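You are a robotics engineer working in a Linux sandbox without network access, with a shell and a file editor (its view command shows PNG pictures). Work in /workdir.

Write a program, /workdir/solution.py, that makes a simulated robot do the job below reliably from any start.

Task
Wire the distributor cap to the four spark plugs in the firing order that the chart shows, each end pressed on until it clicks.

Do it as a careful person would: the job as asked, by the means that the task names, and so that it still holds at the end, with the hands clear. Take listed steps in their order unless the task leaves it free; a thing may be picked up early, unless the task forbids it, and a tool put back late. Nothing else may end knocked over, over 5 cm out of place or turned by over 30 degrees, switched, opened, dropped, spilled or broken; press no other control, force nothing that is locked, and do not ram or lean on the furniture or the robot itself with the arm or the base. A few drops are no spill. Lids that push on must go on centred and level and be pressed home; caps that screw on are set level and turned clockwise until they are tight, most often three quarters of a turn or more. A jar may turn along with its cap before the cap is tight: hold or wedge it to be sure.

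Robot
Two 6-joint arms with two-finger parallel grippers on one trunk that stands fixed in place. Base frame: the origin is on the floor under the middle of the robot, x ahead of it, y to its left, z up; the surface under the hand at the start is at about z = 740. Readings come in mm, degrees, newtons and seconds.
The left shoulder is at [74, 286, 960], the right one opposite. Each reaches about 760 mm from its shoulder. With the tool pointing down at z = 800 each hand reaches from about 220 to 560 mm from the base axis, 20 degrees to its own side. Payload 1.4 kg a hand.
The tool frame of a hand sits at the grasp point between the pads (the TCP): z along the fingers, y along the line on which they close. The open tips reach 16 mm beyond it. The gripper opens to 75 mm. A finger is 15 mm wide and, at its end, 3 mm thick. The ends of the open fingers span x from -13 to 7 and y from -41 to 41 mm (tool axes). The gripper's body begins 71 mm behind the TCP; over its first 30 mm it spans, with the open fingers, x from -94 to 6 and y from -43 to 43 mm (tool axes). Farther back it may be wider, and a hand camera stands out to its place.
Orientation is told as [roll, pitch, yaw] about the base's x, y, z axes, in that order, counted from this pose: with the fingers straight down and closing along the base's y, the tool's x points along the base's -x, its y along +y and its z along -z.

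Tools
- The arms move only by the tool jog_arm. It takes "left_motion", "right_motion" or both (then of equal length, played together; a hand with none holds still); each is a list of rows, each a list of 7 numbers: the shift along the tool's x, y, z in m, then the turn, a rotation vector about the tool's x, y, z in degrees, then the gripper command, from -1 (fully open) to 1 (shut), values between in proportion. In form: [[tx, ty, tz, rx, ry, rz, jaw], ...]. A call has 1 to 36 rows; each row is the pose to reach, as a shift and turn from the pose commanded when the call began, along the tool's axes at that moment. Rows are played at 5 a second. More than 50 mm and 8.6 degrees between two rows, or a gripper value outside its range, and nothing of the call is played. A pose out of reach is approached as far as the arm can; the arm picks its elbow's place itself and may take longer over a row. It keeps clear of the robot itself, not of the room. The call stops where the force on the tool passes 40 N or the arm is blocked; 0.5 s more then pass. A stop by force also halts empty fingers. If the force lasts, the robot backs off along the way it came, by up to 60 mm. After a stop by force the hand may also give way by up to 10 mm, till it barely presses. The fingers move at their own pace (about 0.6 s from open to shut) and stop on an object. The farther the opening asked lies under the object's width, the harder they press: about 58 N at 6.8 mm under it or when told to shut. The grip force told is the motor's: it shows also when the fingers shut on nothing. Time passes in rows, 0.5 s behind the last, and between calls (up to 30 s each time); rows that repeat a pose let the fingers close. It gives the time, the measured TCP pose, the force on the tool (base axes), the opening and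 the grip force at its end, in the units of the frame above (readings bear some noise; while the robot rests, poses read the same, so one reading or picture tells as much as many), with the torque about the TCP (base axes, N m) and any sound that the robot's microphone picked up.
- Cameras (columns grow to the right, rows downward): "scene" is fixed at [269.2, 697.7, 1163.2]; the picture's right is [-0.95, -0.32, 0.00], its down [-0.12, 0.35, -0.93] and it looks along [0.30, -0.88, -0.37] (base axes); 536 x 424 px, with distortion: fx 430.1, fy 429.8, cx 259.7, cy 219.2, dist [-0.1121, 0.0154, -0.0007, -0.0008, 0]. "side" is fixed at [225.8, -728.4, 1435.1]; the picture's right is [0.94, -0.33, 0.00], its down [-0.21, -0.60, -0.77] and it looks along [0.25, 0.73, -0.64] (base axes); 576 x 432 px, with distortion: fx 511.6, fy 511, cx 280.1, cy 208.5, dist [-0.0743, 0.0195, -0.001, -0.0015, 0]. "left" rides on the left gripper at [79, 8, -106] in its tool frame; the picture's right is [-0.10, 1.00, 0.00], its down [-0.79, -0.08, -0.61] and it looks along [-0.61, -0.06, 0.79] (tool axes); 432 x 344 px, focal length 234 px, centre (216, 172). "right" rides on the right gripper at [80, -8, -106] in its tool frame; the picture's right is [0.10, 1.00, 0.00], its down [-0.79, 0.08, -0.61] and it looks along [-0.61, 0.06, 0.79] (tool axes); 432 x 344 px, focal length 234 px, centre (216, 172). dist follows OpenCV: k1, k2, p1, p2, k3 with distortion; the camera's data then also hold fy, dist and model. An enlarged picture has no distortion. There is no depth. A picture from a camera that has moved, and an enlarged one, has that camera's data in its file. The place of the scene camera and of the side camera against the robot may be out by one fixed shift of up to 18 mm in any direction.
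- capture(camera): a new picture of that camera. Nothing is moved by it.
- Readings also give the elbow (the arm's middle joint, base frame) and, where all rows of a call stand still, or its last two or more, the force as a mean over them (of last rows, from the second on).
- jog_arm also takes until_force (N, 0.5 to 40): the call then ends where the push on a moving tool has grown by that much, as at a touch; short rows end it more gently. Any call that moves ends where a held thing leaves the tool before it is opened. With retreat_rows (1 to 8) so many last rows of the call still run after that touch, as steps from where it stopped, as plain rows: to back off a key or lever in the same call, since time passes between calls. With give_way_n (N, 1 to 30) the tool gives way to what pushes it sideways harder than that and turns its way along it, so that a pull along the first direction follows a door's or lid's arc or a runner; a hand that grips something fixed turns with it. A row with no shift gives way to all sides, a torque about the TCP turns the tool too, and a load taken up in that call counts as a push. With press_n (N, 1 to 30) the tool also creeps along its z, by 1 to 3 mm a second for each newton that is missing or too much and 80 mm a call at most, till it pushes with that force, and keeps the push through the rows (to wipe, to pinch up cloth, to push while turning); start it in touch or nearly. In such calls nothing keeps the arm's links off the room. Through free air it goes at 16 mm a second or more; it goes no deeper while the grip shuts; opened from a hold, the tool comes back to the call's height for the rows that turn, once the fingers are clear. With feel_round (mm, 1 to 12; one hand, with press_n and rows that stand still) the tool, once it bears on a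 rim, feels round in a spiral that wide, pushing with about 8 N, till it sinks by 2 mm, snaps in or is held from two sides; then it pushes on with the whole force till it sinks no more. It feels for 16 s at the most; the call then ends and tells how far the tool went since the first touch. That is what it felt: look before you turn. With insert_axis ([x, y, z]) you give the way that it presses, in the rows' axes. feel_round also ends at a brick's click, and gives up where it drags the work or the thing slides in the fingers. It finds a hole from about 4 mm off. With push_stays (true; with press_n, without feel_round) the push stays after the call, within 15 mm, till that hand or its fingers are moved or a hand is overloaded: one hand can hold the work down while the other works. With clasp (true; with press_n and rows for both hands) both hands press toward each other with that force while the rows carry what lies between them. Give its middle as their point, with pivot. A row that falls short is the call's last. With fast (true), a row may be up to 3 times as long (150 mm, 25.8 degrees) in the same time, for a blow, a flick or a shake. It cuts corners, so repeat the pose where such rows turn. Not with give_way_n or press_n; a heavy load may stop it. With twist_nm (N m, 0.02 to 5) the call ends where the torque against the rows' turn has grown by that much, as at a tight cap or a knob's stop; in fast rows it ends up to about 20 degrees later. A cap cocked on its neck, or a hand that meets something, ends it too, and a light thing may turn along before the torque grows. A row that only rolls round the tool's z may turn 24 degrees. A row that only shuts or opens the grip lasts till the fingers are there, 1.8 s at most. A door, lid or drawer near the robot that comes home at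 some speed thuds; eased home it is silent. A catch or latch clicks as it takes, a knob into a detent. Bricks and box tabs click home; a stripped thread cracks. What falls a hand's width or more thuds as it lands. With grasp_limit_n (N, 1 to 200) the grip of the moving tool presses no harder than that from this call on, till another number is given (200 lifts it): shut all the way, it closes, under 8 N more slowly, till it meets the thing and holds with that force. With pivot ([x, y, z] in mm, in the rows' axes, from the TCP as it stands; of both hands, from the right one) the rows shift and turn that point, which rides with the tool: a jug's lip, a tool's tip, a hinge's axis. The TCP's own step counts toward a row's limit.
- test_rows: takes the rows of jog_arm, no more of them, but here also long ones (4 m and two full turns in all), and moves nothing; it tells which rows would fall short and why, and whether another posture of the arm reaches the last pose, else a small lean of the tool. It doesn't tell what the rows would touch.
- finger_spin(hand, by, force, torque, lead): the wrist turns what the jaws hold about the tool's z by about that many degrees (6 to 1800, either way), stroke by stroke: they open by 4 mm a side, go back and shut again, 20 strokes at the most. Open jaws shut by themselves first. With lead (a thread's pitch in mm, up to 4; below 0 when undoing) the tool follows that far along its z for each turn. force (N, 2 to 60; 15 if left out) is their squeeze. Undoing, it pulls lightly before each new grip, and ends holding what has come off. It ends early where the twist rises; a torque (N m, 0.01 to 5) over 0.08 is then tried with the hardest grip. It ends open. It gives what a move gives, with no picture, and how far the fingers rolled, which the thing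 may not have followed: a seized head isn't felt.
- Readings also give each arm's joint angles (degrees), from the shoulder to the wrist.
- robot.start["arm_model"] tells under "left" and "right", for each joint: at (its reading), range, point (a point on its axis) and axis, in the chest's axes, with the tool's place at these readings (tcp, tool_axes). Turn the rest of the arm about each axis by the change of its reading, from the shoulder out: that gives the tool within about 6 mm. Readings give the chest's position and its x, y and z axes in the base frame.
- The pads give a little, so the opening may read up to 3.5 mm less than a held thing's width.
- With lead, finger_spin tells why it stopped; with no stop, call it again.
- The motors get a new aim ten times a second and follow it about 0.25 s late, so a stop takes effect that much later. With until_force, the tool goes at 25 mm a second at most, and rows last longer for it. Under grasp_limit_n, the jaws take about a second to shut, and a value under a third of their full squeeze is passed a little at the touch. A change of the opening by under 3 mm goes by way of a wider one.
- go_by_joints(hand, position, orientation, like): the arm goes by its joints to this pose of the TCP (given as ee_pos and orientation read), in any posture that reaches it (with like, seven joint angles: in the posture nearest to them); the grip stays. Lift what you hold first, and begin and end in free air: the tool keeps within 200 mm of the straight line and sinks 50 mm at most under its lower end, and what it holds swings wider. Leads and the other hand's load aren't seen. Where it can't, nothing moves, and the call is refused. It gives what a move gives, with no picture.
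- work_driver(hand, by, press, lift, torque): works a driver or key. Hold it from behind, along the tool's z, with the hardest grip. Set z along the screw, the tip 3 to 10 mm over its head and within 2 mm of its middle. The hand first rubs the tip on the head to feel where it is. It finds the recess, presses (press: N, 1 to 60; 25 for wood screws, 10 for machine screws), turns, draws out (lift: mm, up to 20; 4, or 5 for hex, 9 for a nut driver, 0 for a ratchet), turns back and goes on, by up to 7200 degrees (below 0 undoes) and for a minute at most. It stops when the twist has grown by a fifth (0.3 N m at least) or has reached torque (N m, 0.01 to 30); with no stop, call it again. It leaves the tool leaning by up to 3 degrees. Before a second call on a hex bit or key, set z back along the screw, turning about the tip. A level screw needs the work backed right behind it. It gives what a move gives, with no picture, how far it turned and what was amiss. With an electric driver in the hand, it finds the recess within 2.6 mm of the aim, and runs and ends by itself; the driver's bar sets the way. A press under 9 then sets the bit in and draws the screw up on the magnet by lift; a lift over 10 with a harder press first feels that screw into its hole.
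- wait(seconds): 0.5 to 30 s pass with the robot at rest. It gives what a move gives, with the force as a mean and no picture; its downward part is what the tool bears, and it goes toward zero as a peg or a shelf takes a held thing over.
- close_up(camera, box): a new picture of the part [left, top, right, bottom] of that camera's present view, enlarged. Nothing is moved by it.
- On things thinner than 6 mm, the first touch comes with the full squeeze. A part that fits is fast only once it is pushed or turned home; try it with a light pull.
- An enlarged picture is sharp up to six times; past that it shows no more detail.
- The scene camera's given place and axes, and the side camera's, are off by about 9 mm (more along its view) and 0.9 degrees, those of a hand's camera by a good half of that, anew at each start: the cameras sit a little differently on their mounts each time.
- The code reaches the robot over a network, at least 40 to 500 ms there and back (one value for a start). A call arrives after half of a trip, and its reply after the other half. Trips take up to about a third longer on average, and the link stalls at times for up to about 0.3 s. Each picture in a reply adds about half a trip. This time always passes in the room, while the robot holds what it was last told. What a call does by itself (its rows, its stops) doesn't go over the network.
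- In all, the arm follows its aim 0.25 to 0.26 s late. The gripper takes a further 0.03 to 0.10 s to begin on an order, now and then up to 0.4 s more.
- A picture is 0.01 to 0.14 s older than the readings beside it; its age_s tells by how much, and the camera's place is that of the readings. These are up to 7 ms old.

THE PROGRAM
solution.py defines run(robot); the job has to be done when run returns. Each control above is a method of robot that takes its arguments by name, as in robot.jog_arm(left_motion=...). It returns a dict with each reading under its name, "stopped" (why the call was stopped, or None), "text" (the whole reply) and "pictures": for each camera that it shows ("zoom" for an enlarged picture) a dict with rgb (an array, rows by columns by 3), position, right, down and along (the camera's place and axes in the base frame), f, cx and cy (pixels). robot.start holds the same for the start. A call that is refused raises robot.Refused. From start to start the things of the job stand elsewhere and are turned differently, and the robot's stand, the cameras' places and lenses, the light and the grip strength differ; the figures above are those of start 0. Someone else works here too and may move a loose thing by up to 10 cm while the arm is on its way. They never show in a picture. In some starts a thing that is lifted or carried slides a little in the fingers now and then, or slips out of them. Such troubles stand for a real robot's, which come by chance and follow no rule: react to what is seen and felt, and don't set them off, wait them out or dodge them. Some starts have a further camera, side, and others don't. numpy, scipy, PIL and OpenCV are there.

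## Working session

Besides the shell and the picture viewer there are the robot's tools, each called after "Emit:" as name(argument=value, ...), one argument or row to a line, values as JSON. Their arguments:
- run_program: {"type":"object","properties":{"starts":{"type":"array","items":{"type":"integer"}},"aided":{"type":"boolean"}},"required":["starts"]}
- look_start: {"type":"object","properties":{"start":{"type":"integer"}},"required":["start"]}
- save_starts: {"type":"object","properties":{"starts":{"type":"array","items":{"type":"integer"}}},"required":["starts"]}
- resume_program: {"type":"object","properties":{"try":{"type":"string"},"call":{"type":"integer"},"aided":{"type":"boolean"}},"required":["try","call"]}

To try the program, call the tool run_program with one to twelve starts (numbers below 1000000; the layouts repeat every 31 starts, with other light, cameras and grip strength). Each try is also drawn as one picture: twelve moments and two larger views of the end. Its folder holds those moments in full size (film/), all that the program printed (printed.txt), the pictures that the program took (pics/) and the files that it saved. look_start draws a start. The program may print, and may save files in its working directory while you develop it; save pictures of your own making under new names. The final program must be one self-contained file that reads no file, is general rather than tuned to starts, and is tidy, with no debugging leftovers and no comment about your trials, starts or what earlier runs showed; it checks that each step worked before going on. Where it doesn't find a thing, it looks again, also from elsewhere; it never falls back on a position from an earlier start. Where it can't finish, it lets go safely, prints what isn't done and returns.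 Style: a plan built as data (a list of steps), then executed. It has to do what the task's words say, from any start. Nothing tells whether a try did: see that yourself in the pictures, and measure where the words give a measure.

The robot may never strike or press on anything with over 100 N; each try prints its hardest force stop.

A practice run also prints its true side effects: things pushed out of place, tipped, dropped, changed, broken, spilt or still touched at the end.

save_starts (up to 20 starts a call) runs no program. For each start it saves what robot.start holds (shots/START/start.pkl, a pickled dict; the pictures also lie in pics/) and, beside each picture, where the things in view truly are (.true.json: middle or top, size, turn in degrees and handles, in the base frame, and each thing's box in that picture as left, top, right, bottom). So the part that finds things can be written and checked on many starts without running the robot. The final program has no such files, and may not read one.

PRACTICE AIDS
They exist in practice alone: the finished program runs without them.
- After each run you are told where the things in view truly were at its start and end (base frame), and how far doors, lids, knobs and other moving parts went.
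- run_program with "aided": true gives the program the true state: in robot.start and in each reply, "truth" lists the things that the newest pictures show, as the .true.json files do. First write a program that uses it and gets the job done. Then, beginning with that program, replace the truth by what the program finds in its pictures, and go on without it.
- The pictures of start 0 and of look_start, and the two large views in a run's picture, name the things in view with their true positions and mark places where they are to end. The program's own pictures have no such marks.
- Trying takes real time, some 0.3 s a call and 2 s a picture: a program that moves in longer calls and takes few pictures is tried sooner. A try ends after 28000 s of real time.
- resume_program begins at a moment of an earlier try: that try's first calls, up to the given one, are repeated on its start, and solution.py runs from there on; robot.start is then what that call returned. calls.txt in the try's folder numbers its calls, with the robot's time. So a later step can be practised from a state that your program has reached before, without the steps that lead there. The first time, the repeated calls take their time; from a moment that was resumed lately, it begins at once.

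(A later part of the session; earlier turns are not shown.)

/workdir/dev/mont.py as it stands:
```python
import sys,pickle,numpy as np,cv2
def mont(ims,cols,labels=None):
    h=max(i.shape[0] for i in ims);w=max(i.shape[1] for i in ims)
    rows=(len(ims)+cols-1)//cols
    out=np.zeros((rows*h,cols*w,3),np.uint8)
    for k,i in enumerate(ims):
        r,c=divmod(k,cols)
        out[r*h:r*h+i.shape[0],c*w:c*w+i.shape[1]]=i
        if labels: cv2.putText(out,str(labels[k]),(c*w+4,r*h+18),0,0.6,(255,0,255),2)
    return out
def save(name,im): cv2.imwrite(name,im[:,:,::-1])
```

View /workdir/view/scene0.png

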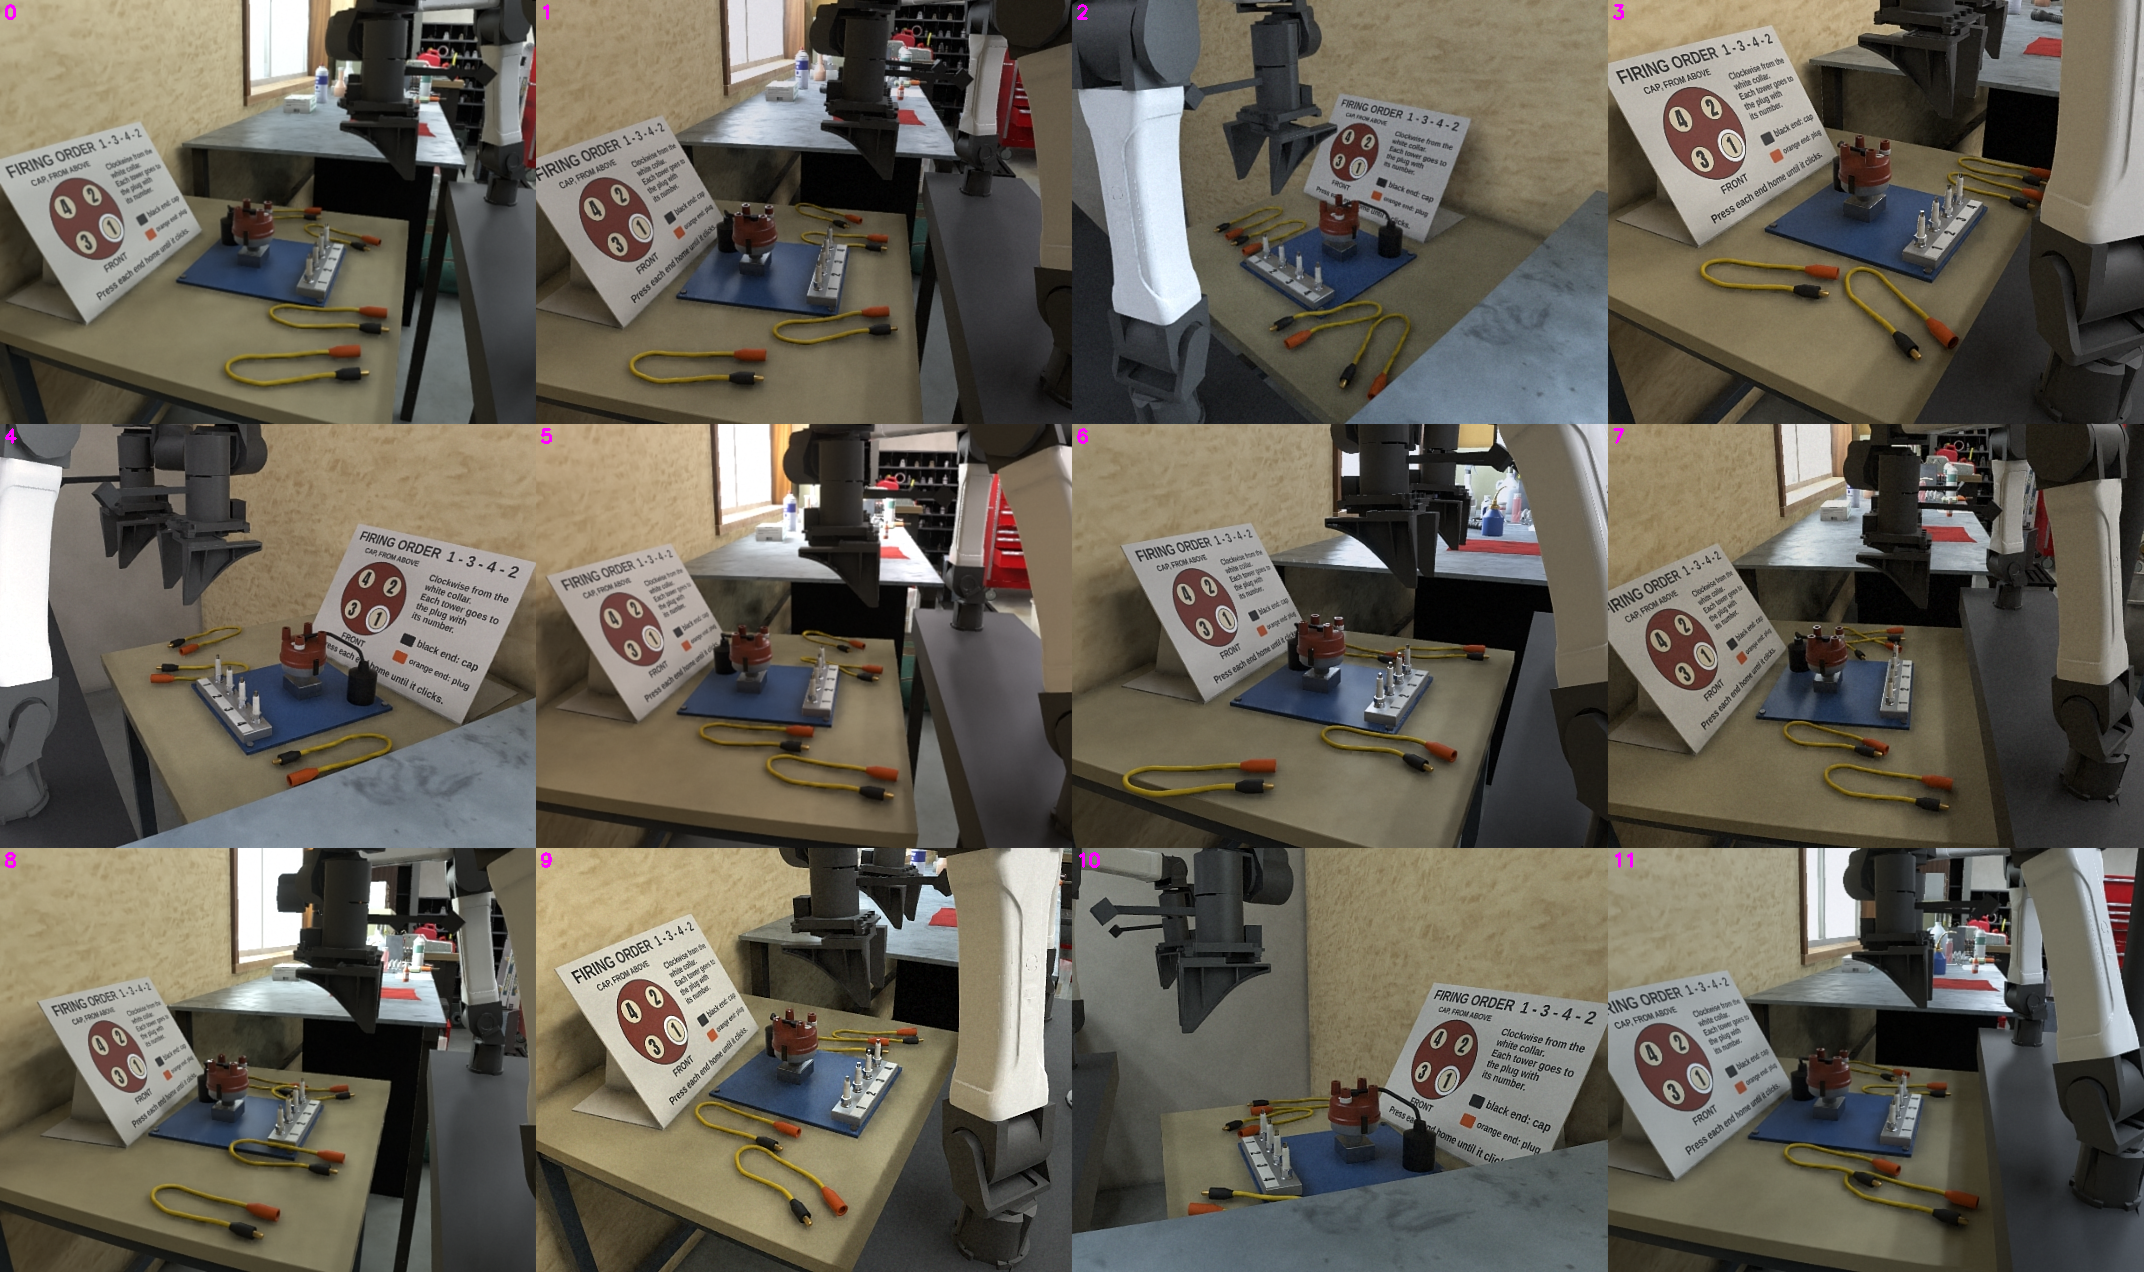

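View /workdir/view/scene12.png

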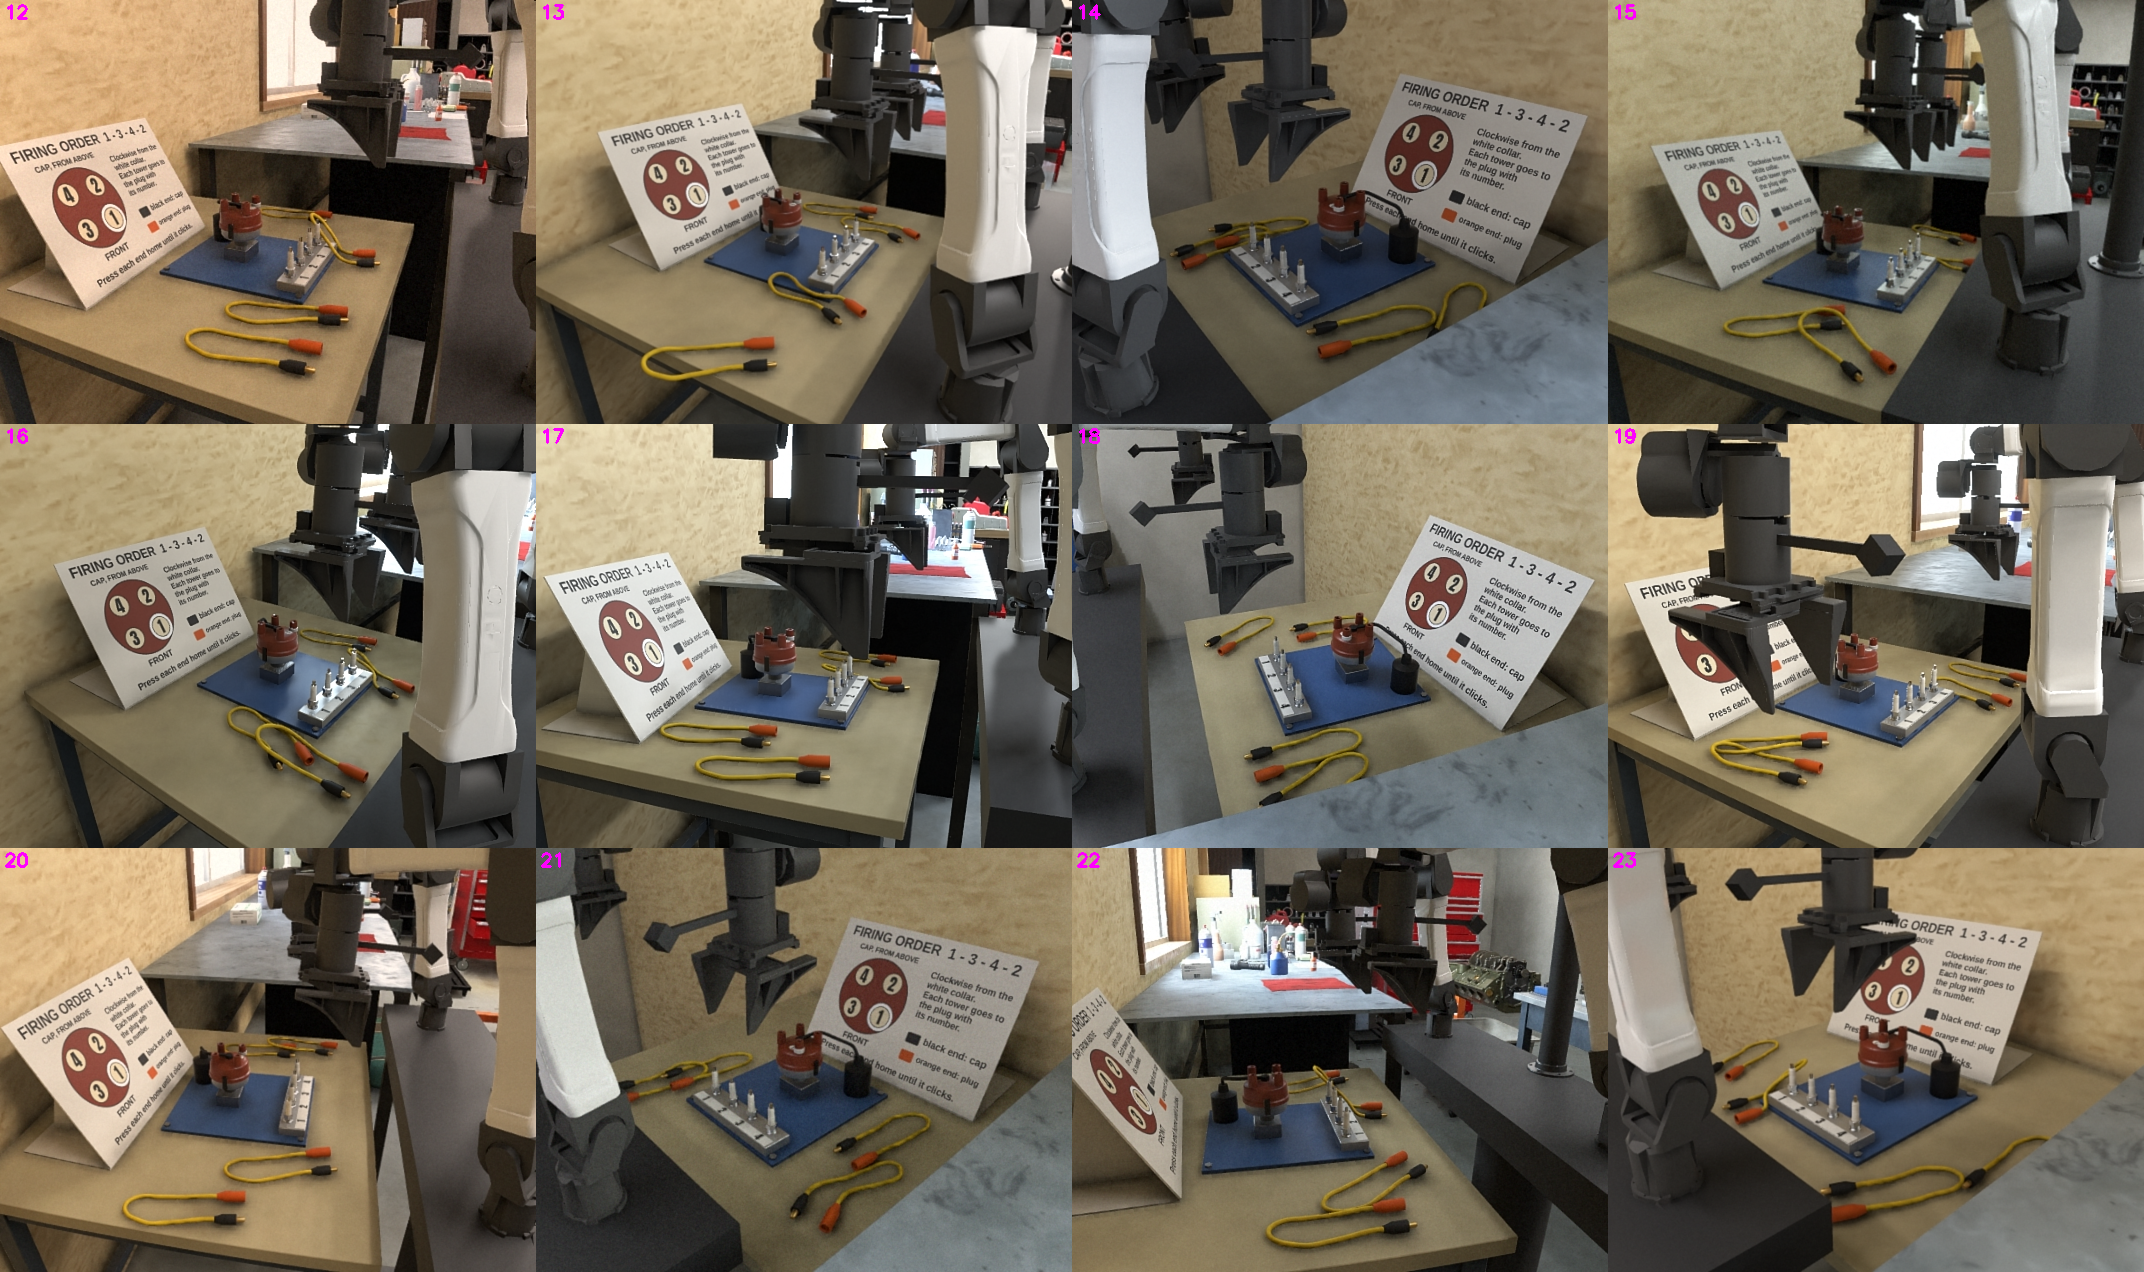

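```bash
cd /workdir; python3 -c "
import json,glob
names=set()
for i in range(31):
    T={}
    for f in glob.glob(f'shots/{i}/pics/*.true.json'):
        for t in json.load(open(f))['things']:
            names.add(t['name'])
            T[(t['name'],tuple(t['centre']))]=t
    print(i,' '.join('%s(%d,%d,%d|%d)'%(k[0][0],*k[1],t['yaw']) for k,t in sorted(T.items(),key=lambda x:-x[0][1][1]) if 'yaw' in t))
print(names)
"
```

```text
0 b(307,215,748|-68) o(325,170,749|-68) b(289,99,748|-83) o(295,51,749|-83) b(348,-205,748|-113) o(330,-249,749|-113) b(491,-350,748|-78) o(502,-397,749|-78)
1 b(433,232,748|-80) o(442,185,749|-80) b(251,87,748|-73) o(266,41,749|-73) b(270,-201,748|-93) o(268,-249,749|-93) b(357,-310,748|-123) o(331,-351,749|-123)
2 b(437,223,748|-83) o(443,175,749|-83) b(430,136,748|-89) o(432,88,749|-89) b(316,-157,748|-95) o(313,-204,749|-95) b(310,-317,748|-70) o(327,-362,749|-70)
3 b(249,198,748|-120) b(404,165,748|-73) o(225,156,749|-121) o(418,119,749|-73) b(227,-231,748|-103) o(217,-278,749|-103) b(230,-339,748|-94) o(227,-387,749|-95)
4 b(414,260,748|-70) o(430,215,749|-71) b(357,146,748|-119) o(335,104,749|-119) b(423,-232,748|-90) o(423,-280,749|-90) b(339,-343,748|-87) o(342,-391,749|-87)
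5 b(250,137,748|-100) o(242,90,749|-100) b(380,40,748|-92) o(379,-8,749|-92) b(266,-248,749|-102) o(257,-295,749|-102) b(325,-416,748|-128) o(296,-454,749|-128)
6 b(444,160,748|-64) o(465,117,749|-65) b(273,27,748|-114) o(253,-17,749|-114) b(433,-343,748|-99) o(427,-367,749|-110) b(266,-436,749|-75) o(281,-482,749|-75)
7 b(237,243,748|-99) o(230,196,749|-99) b(342,137,748|-104) o(333,119,749|-117) b(404,-201,755|-146) o(332,-267,749|-124) b(326,-308,753|-82) o(334,-370,749|-76)
8 b(384,169,748|-97) o(378,121,749|-97) b(322,-15,749|-94) o(319,-63,749|-93) b(473,-337,748|-107) b(342,-358,749|-62) o(460,-382,749|-107) o(364,-400,749|-62)
9 b(282,249,748|-125) o(255,209,749|-125) b(390,142,748|-95) o(386,94,749|-95) b(345,-235,748|-75) o(359,-280,749|-75) b(291,-319,748|-58) o(317,-357,749|-58)
10 b(455,267,748|-92) o(454,219,749|-92) b(381,148,748|-56) o(408,108,749|-57) b(319,-124,749|-115) o(299,-169,749|-115) b(449,-315,748|-94) o(446,-363,749|-94)
11 b(209,218,748|-106) o(195,172,749|-107) b(332,153,749|-114) o(312,109,749|-115) b(244,-225,749|-82) o(254,-272,749|-82) b(372,-307,748|-121) o(348,-348,749|-121)
12 b(328,222,748|-84) o(333,175,749|-84) b(316,95,748|-70) o(323,69,749|-80) b(307,-130,749|-67) o(325,-174,749|-68) b(476,-341,748|-91) o(476,-388,749|-91)
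13 b(340,257,749|-54) o(368,218,749|-55) b(303,102,749|-116) o(281,59,749|-115) b(305,-235,748|-119) o(282,-277,749|-118) b(413,-315,748|-80) o(421,-362,749|-81)
14 b(365,154,748|-106) b(269,114,748|-83) o(352,94,750|-100) o(274,66,749|-83) b(351,-221,748|-102) o(341,-268,749|-103) b(461,-335,748|-59) o(486,-376,749|-60)
15 b(275,255,749|-121) o(250,214,749|-122) b(355,154,748|-55) o(383,115,749|-55) b(201,-169,748|-81) o(210,-216,749|-80) b(279,-340,749|-117) o(257,-384,749|-117)
16 b(349,152,748|-122) b(242,151,748|-92) o(324,111,749|-122) o(240,103,749|-94) b(283,-140,749|-106) o(271,-186,749|-105) b(417,-294,748|-82) o(424,-342,749|-82)
17 b(381,244,748|-77) o(393,198,749|-77) b(497,168,748|-82) o(504,121,749|-82) b(316,-162,749|-62) o(339,-204,749|-62) b(380,-325,748|-99) o(372,-372,749|-100)
18 b(301,160,748|-54) b(507,157,748|-83) o(330,122,749|-54) o(513,109,749|-83) b(322,-222,749|-85) o(330,-269,749|-85) b(314,-325,748|-66) o(334,-369,749|-67)
19 b(460,247,749|-80) o(466,204,749|-83) b(499,142,749|-44) o(516,124,749|-55) b(313,-171,748|-110) o(296,-216,749|-111) b(310,-314,748|-98) o(304,-361,749|-98)
20 b(427,260,748|-80) o(435,213,749|-80) b(289,125,748|-73) o(304,79,749|-73) b(409,-295,748|-88) b(312,-326,749|-102) o(411,-343,749|-89) o(301,-374,749|-104)
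21 b(259,81,749|-108) b(354,57,749|-95) o(244,35,749|-108) o(351,9,749|-95) b(443,-335,748|-94) o(440,-382,749|-95) b(298,-382,748|-68) o(317,-426,749|-67)
22 b(349,255,748|-89) o(350,207,749|-89) b(274,126,748|-59) o(299,85,749|-59) b(279,-98,749|-95) o(275,-145,749|-95) b(305,-319,748|-71) o(321,-364,749|-71)
23 b(333,127,748|-65) o(354,84,749|-66) b(288,-26,749|-92) o(286,-74,749|-91) b(269,-317,748|-117) o(247,-359,749|-118) b(415,-427,748|-87) o(417,-475,749|-88)
24 b(328,233,748|-54) o(357,194,749|-54) b(329,101,750|-108) o(317,49,749|-109) b(348,-248,748|-115) o(327,-291,749|-116) b(495,-308,750|-63) o(518,-354,749|-63)
25 b(409,176,748|-96) o(404,128,749|-96) b(291,41,749|-119) o(268,-2,749|-121) b(264,-262,748|-63) o(286,-304,749|-63) b(372,-385,748|-69) o(389,-430,749|-70)
26 b(429,145,748|-64) b(325,136,749|-99) o(451,102,749|-64) o(318,89,749|-100) b(474,-228,748|-99) o(462,-298,750|-91) b(397,-301,749|-67) o(418,-345,749|-67)
27 b(421,134,748|-92) b(325,118,748|-83) o(420,86,749|-92) o(330,69,750|-85) b(387,-223,748|-77) o(398,-269,749|-77) b(323,-279,748|-107) o(309,-325,749|-107)
28 b(431,228,748|-96) o(427,180,749|-96) b(359,137,748|-79) o(369,90,749|-79) b(308,-155,748|-67) o(326,-199,749|-68) b(357,-267,748|-75) o(373,-319,749|-73)
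29 b(303,138,748|-109) o(287,92,749|-109) b(278,15,748|-98) o(271,-32,749|-98) b(274,-244,749|-87) o(277,-292,749|-88) b(313,-386,748|-75) o(326,-432,749|-75)
30 b(424,257,748|-95) o(420,209,749|-95) b(295,40,749|-69) o(312,-6,749|-69) b(307,-90,748|-110) o(291,-135,749|-109) b(348,-307,748|-56) o(375,-346,749|-56)
{'orange lead end', 'ignition lead', 'black lead end'}
```

```bash
cd /workdir; cat > solution.py <<'E'
import os, numpy as np
def run(robot):
    print(os.getcwd(), os.path.exists('/workdir/dev'))
    r=robot.close_up(camera='side', box=[290,165,410,275]); print(r['text']); print({k:(v.shape if hasattr(v,'shape') and v.ndim>1 else v) for k,v in r['pictures']['zoom'].items()})
    robot.close_up(camera='side', box=[210,195,320,315])
    robot.close_up(camera='scene', box=[215,190,305,275])
    robot.close_up(camera='scene', box=[280,220,370,310])
    robot.close_up(camera='scene', box=[315,330,385,390])
    robot.close_up(camera='right', box=[190,90,330,250])
    r=robot.jog_arm(right_motion=[[0.01*i,0.005*i,0,0,0,0,-1] for i in range(1,4)])
    print(r['text']); print(r.keys(), r['pictures'].keys())
    r=robot.wait(seconds=0.5)
    print(r['text']); print(r.keys())
    r=robot.test_rows(right_motion=[[0.0,0.0,0.2,0,-55,0,-1]])
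    print(r)
E
```

```text
(no output)
```

Emit:
run_program(
  starts=[0],
)

```text
start 0: the program ran to its end; ended at 3 s after 9 calls; force stops 0; side effects: none; picture: runs/003_start0/film.png
truly, at the start (base frame, mm): ignition lead middle [409.0, 230.0, 745.0]; black lead end middle [307.0, 215.0, 748.0], turned -68.0 degrees; orange lead end middle [325.0, 170.0, 749.0], turned -68.0 degrees; ignition lead middle [391.0, 90.0, 745.0]; black lead end middle [289.0, 99.0, 748.0], turned -83.0 degrees; orange lead end middle [295.0, 51.0, 749.0], turned -83.0 degrees; ignition lead middle [431.0, -266.0, 745.0]; black lead end middle [348.0, -205.0, 748.0], turned -113.0 degrees; orange lead end middle [330.0, -249.0, 749.0], turned -113.0 degrees; ignition lead middle [594.0, -353.0, 745.0]; black lead end middle [491.0, -350.0, 748.0], turned -78.0 degrees; orange lead end middle [502.0, -397.0, 749.0], turned -78.0 degrees
truly, at the end (base frame, mm): ignition lead middle [409.0, 230.0, 745.0]; black lead end middle [307.0, 215.0, 748.0], turned -68.0 degrees; orange lead end middle [325.0, 170.0, 749.0], turned -68.0 degrees; ignition lead middle [391.0, 90.0, 745.0]; black lead end middle [289.0, 99.0, 748.0], turned -83.0 degrees; orange lead end middle [295.0, 51.0, 749.0], turned -83.0 degrees; ignition lead middle [431.0, -266.0, 745.0]; black lead end middle [348.0, -205.0, 748.0], turned -113.0 degrees; orange lead end middle [330.0, -249.0, 749.0], turned -113.0 degrees; ignition lead middle [594.0, -353.0, 745.0]; black lead end middle [491.0, -350.0, 748.0], turned -78.0 degrees; orange lead end middle [502.0, -397.0, 749.0], turned -78.0 degrees
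011.4]
right_orientation: [0.4, 0.4, 0.2]
right_force: [3.8, 1.5, 1.0]
right_torque: [0.02, -0.02, 0.02]
right_width: 75.0
right_gripper_force: 0.0
right_joint angles: [33.5, 7.9, 0.0, 89.1, 83.2, 89.5, 33.4]
right_elbow: [106.9, -268.8, 1222.1]
right joints allow a turn about the tool's z of: [80.0, -30.0]
chest position: [0.1, -0.1, 960.0]
chest axes: [[1.0, 0.0, 0.0], [0.0, 1.0, 0.0], [0.0, 0.0, 1.0]]
dict_keys(['stopped', 'text', 'time', 'left_ee_pos', 'left_orientation', 'left_force', 'left_torque', 'left_width', 'left_gripper_force', 'left_joint angles', 'left_elbow', 'right_ee_pos', 'right_orientation', 'right_force', 'right_torque', 'right_width', 'right_gripper_force', 'right_joint angles', 'right_elbow', "right joints allow a turn about the tool's z of", 'chest position', 'chest axes', 'pictures']) dict_keys([])
time: 3.0
left_ee_pos: [266.4, 55.8, 1012.1]
left_orientation: [-0.4, 0.1, -0.2]
left_force: [-0.2, -0.1, -0.8]
left_mean force: [-0.14, -0.01, 0.1]
left_torque: [0.01, 0.03, 0.03]
left_width: 75.0
left_gripper_force: 0.1
left_joint angles: [44.1, 17.7, 0.0, 76.8, 85.4, 89.6, 43.9]
left_elbow: [132.0, 230.0, 1212.0]
right_ee_pos: [270.5, -129.6, 1011.3]
right_orientation: [0.4, 0.4, 0.2]
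right_force: [1.6, 1.1, 0.7]
right_mean force: [1.04, 0.52, 0.93]
right_torque: [0.04, 0.01, 0.04]
right_width: 75.0
right_gripper_force: 0.0
right_joint angles: [33.5, 7.9, 0.0, 89.1, 83.1, 89.5, 33.4]
right_elbow: [107.0, -268.9, 1220.9]
chest position: [0.1, -0.1, 960.0]
chest axes: [[1.0, 0.0, 0.0], [0.0, 1.0, 0.0], [0.0, 0.0, 1.0]]
dict_keys(['stopped', 'text', 'time', 'left_ee_pos', 'left_orientation', 'left_force', 'left_mean force', 'left_torque', 'left_width', 'left_gripper_force', 'left_joint angles', 'left_elbow', 'right_ee_pos', 'right_orientation', 'right_force', 'right_mean force', 'right_torque', 'right_width', 'right_gripper_force', 'right_joint angles', 'right_elbow', 'chest position', 'chest axes', 'pictures'])
{'stopped': None, 'text': "right hand would fall short: row 1 (row 1: the arm would meet the robot's body; short by 37.0 mm and 10.0 degrees; no clear posture reaches the last pose from here; it does with the tool turned by [0.0, 30.0, 0.0] degrees about the base axes)", 'right hand would fall short': "row 1 (row 1: the arm would meet the robot's body; short by 37.0 mm and 10.0 degrees; no clear posture reaches the last pose from here; it does with the tool turned by [0.0, 30.0, 0.0] degrees about the base axes)", 'pictures': {}}
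```

```bash
cd /workdir; ls -R runs | head -50; head -12 runs/003_start0/printed.txt; cat runs/003_start0/calls.txt; python3 -c "
import sys,glob;sys.path.insert(0,'dev')
from mont import *
fs=sorted(glob.glob('runs/003_start0/pics/*zoom*.png'))
ims=[cv2.imread(f)[:,:,::-1] for f in fs];print([i.shape for i in ims])
save('view/a.png',mont(ims,3))
"
```

```text
runs:
003_start0

runs/003_start0:
calls.txt
film
film.png
pics
printed.txt
solution.py

runs/003_start0/film:
00_0s.png
01_0s.png
02_0s.png
03_0s.png
04_0s.png
05_0s.png
06_3s.png
07_3s.png
08_3s.png
09_3s.png
10_3s.png
11_3s.png

runs/003_start0/pics:
000_left.json
000_left.png
000_right.json
000_right.png
000_scene.json
000_scene.png
000_side.json
000_side.png
001_zoom.json
001_zoom.png
002_zoom.json
002_zoom.png
003_zoom.json
003_zoom.png
004_zoom.json
004_zoom.png
005_zoom.json
005_zoom.png
006_zoom.json
006_zoom.png
/workdir/runs/003_start0 True
3.93 times; it has an f, cx and cy of its own
{'position': array([ 225.8, -728.4, 1435.1]), 'right': array([ 0.9443, -0.3291,  0.    ]), 'down': array([-0.2093, -0.6008, -0.7715]), 'along': array([ 0.2539,  0.7286, -0.6362]), 'f': 2009.1, 'cx': 11.6, 'cy': 171.6, 'age_s': 0.12, 'rgb': (435, 576, 3)}
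time: 2.0
left_ee_pos: [266.4, 55.8, 1012.1]
left_orientation: [-0.4, 0.1, -0.2]
left_force: [1.0, 0.6, 0.4]
left_torque: [0.0, 0.01, -0.03]
left_width: 75.0
left_gripper_force: 0.1
left_joint angles: [44.1, 17.7, 0.0, 76.8, 85.4, 89.6, 43.9]
left_elbow: [132.0, 230.0, 1212.0]
1 0.1 s close_up
2 0.2 s close_up
3 0.3 s close_up
4 0.5 s close_up
5 0.6 s close_up
6 0.7 s close_up
7 2.0 s jog_arm
8 3.0 s wait
9 3.1 s test_rows
[(435, 576, 3), (435, 576, 3), (421, 536, 3), (421, 536, 3), (421, 536, 3), (344, 432, 3)]
```

View /workdir/view/a.png

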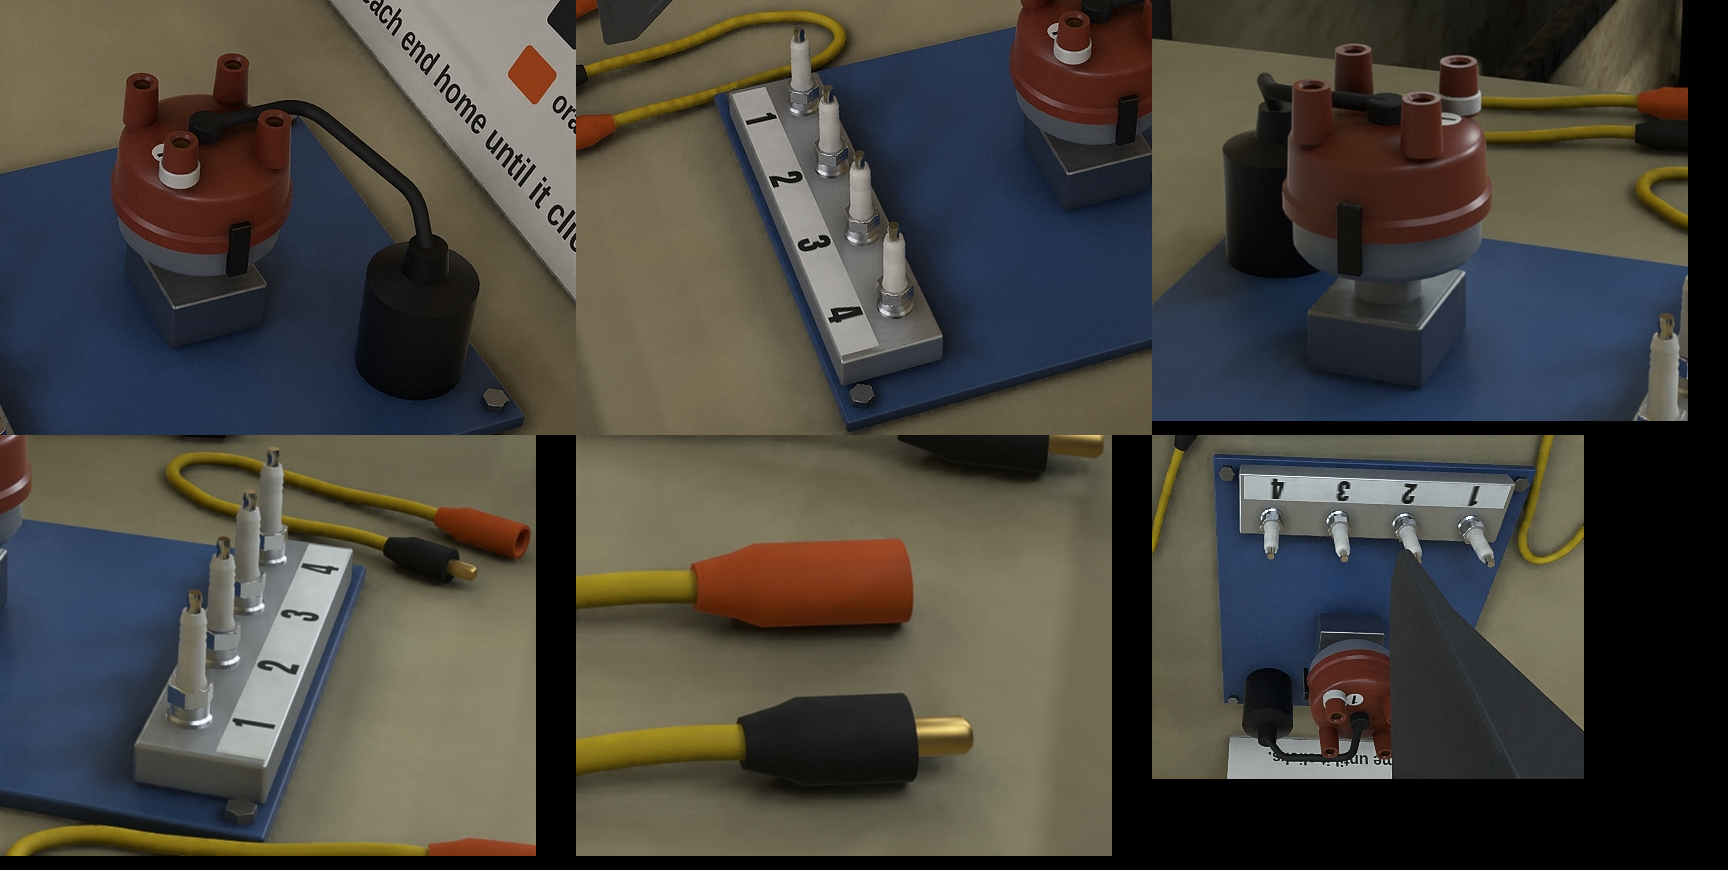

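View /workdir/runs/003_start0/film.png

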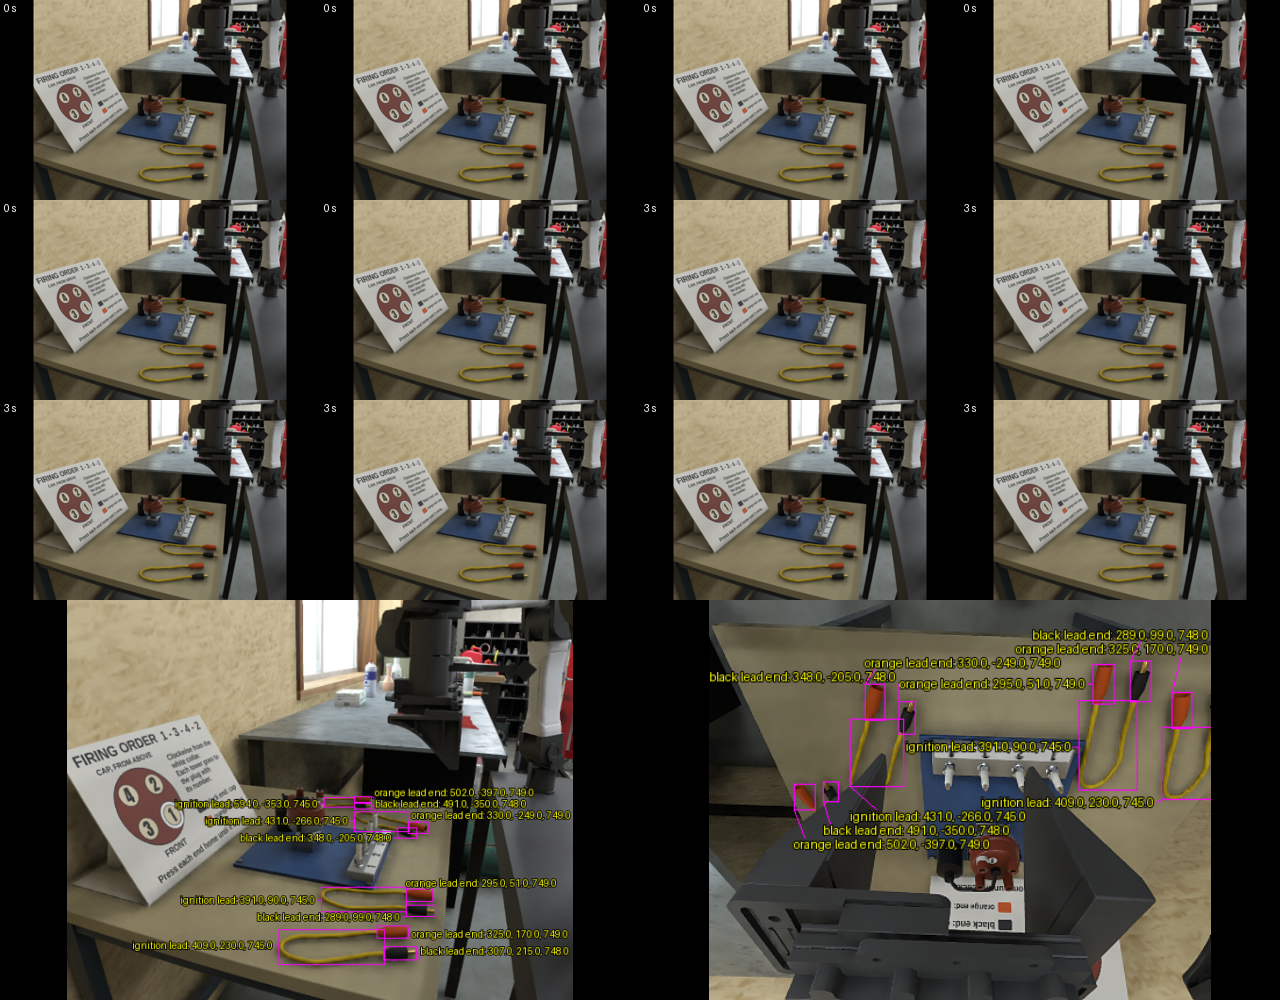

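```bash
cd /workdir; python3 -c "
import sys;sys.path.insert(0,'dev')
from mont import *
I=[1,2,6,8,10,12,17,21,23,25,27,30]
D=[pickle.load(open(f'shots/{i}/start.pkl','rb')) for i in I]
save('view/a.png',mont([cv2.resize(d['pictures']['side']['rgb'],(480,360),interpolation=cv2.INTER_AREA) for d in D],4,I))
"
```

```text
(no output)
```

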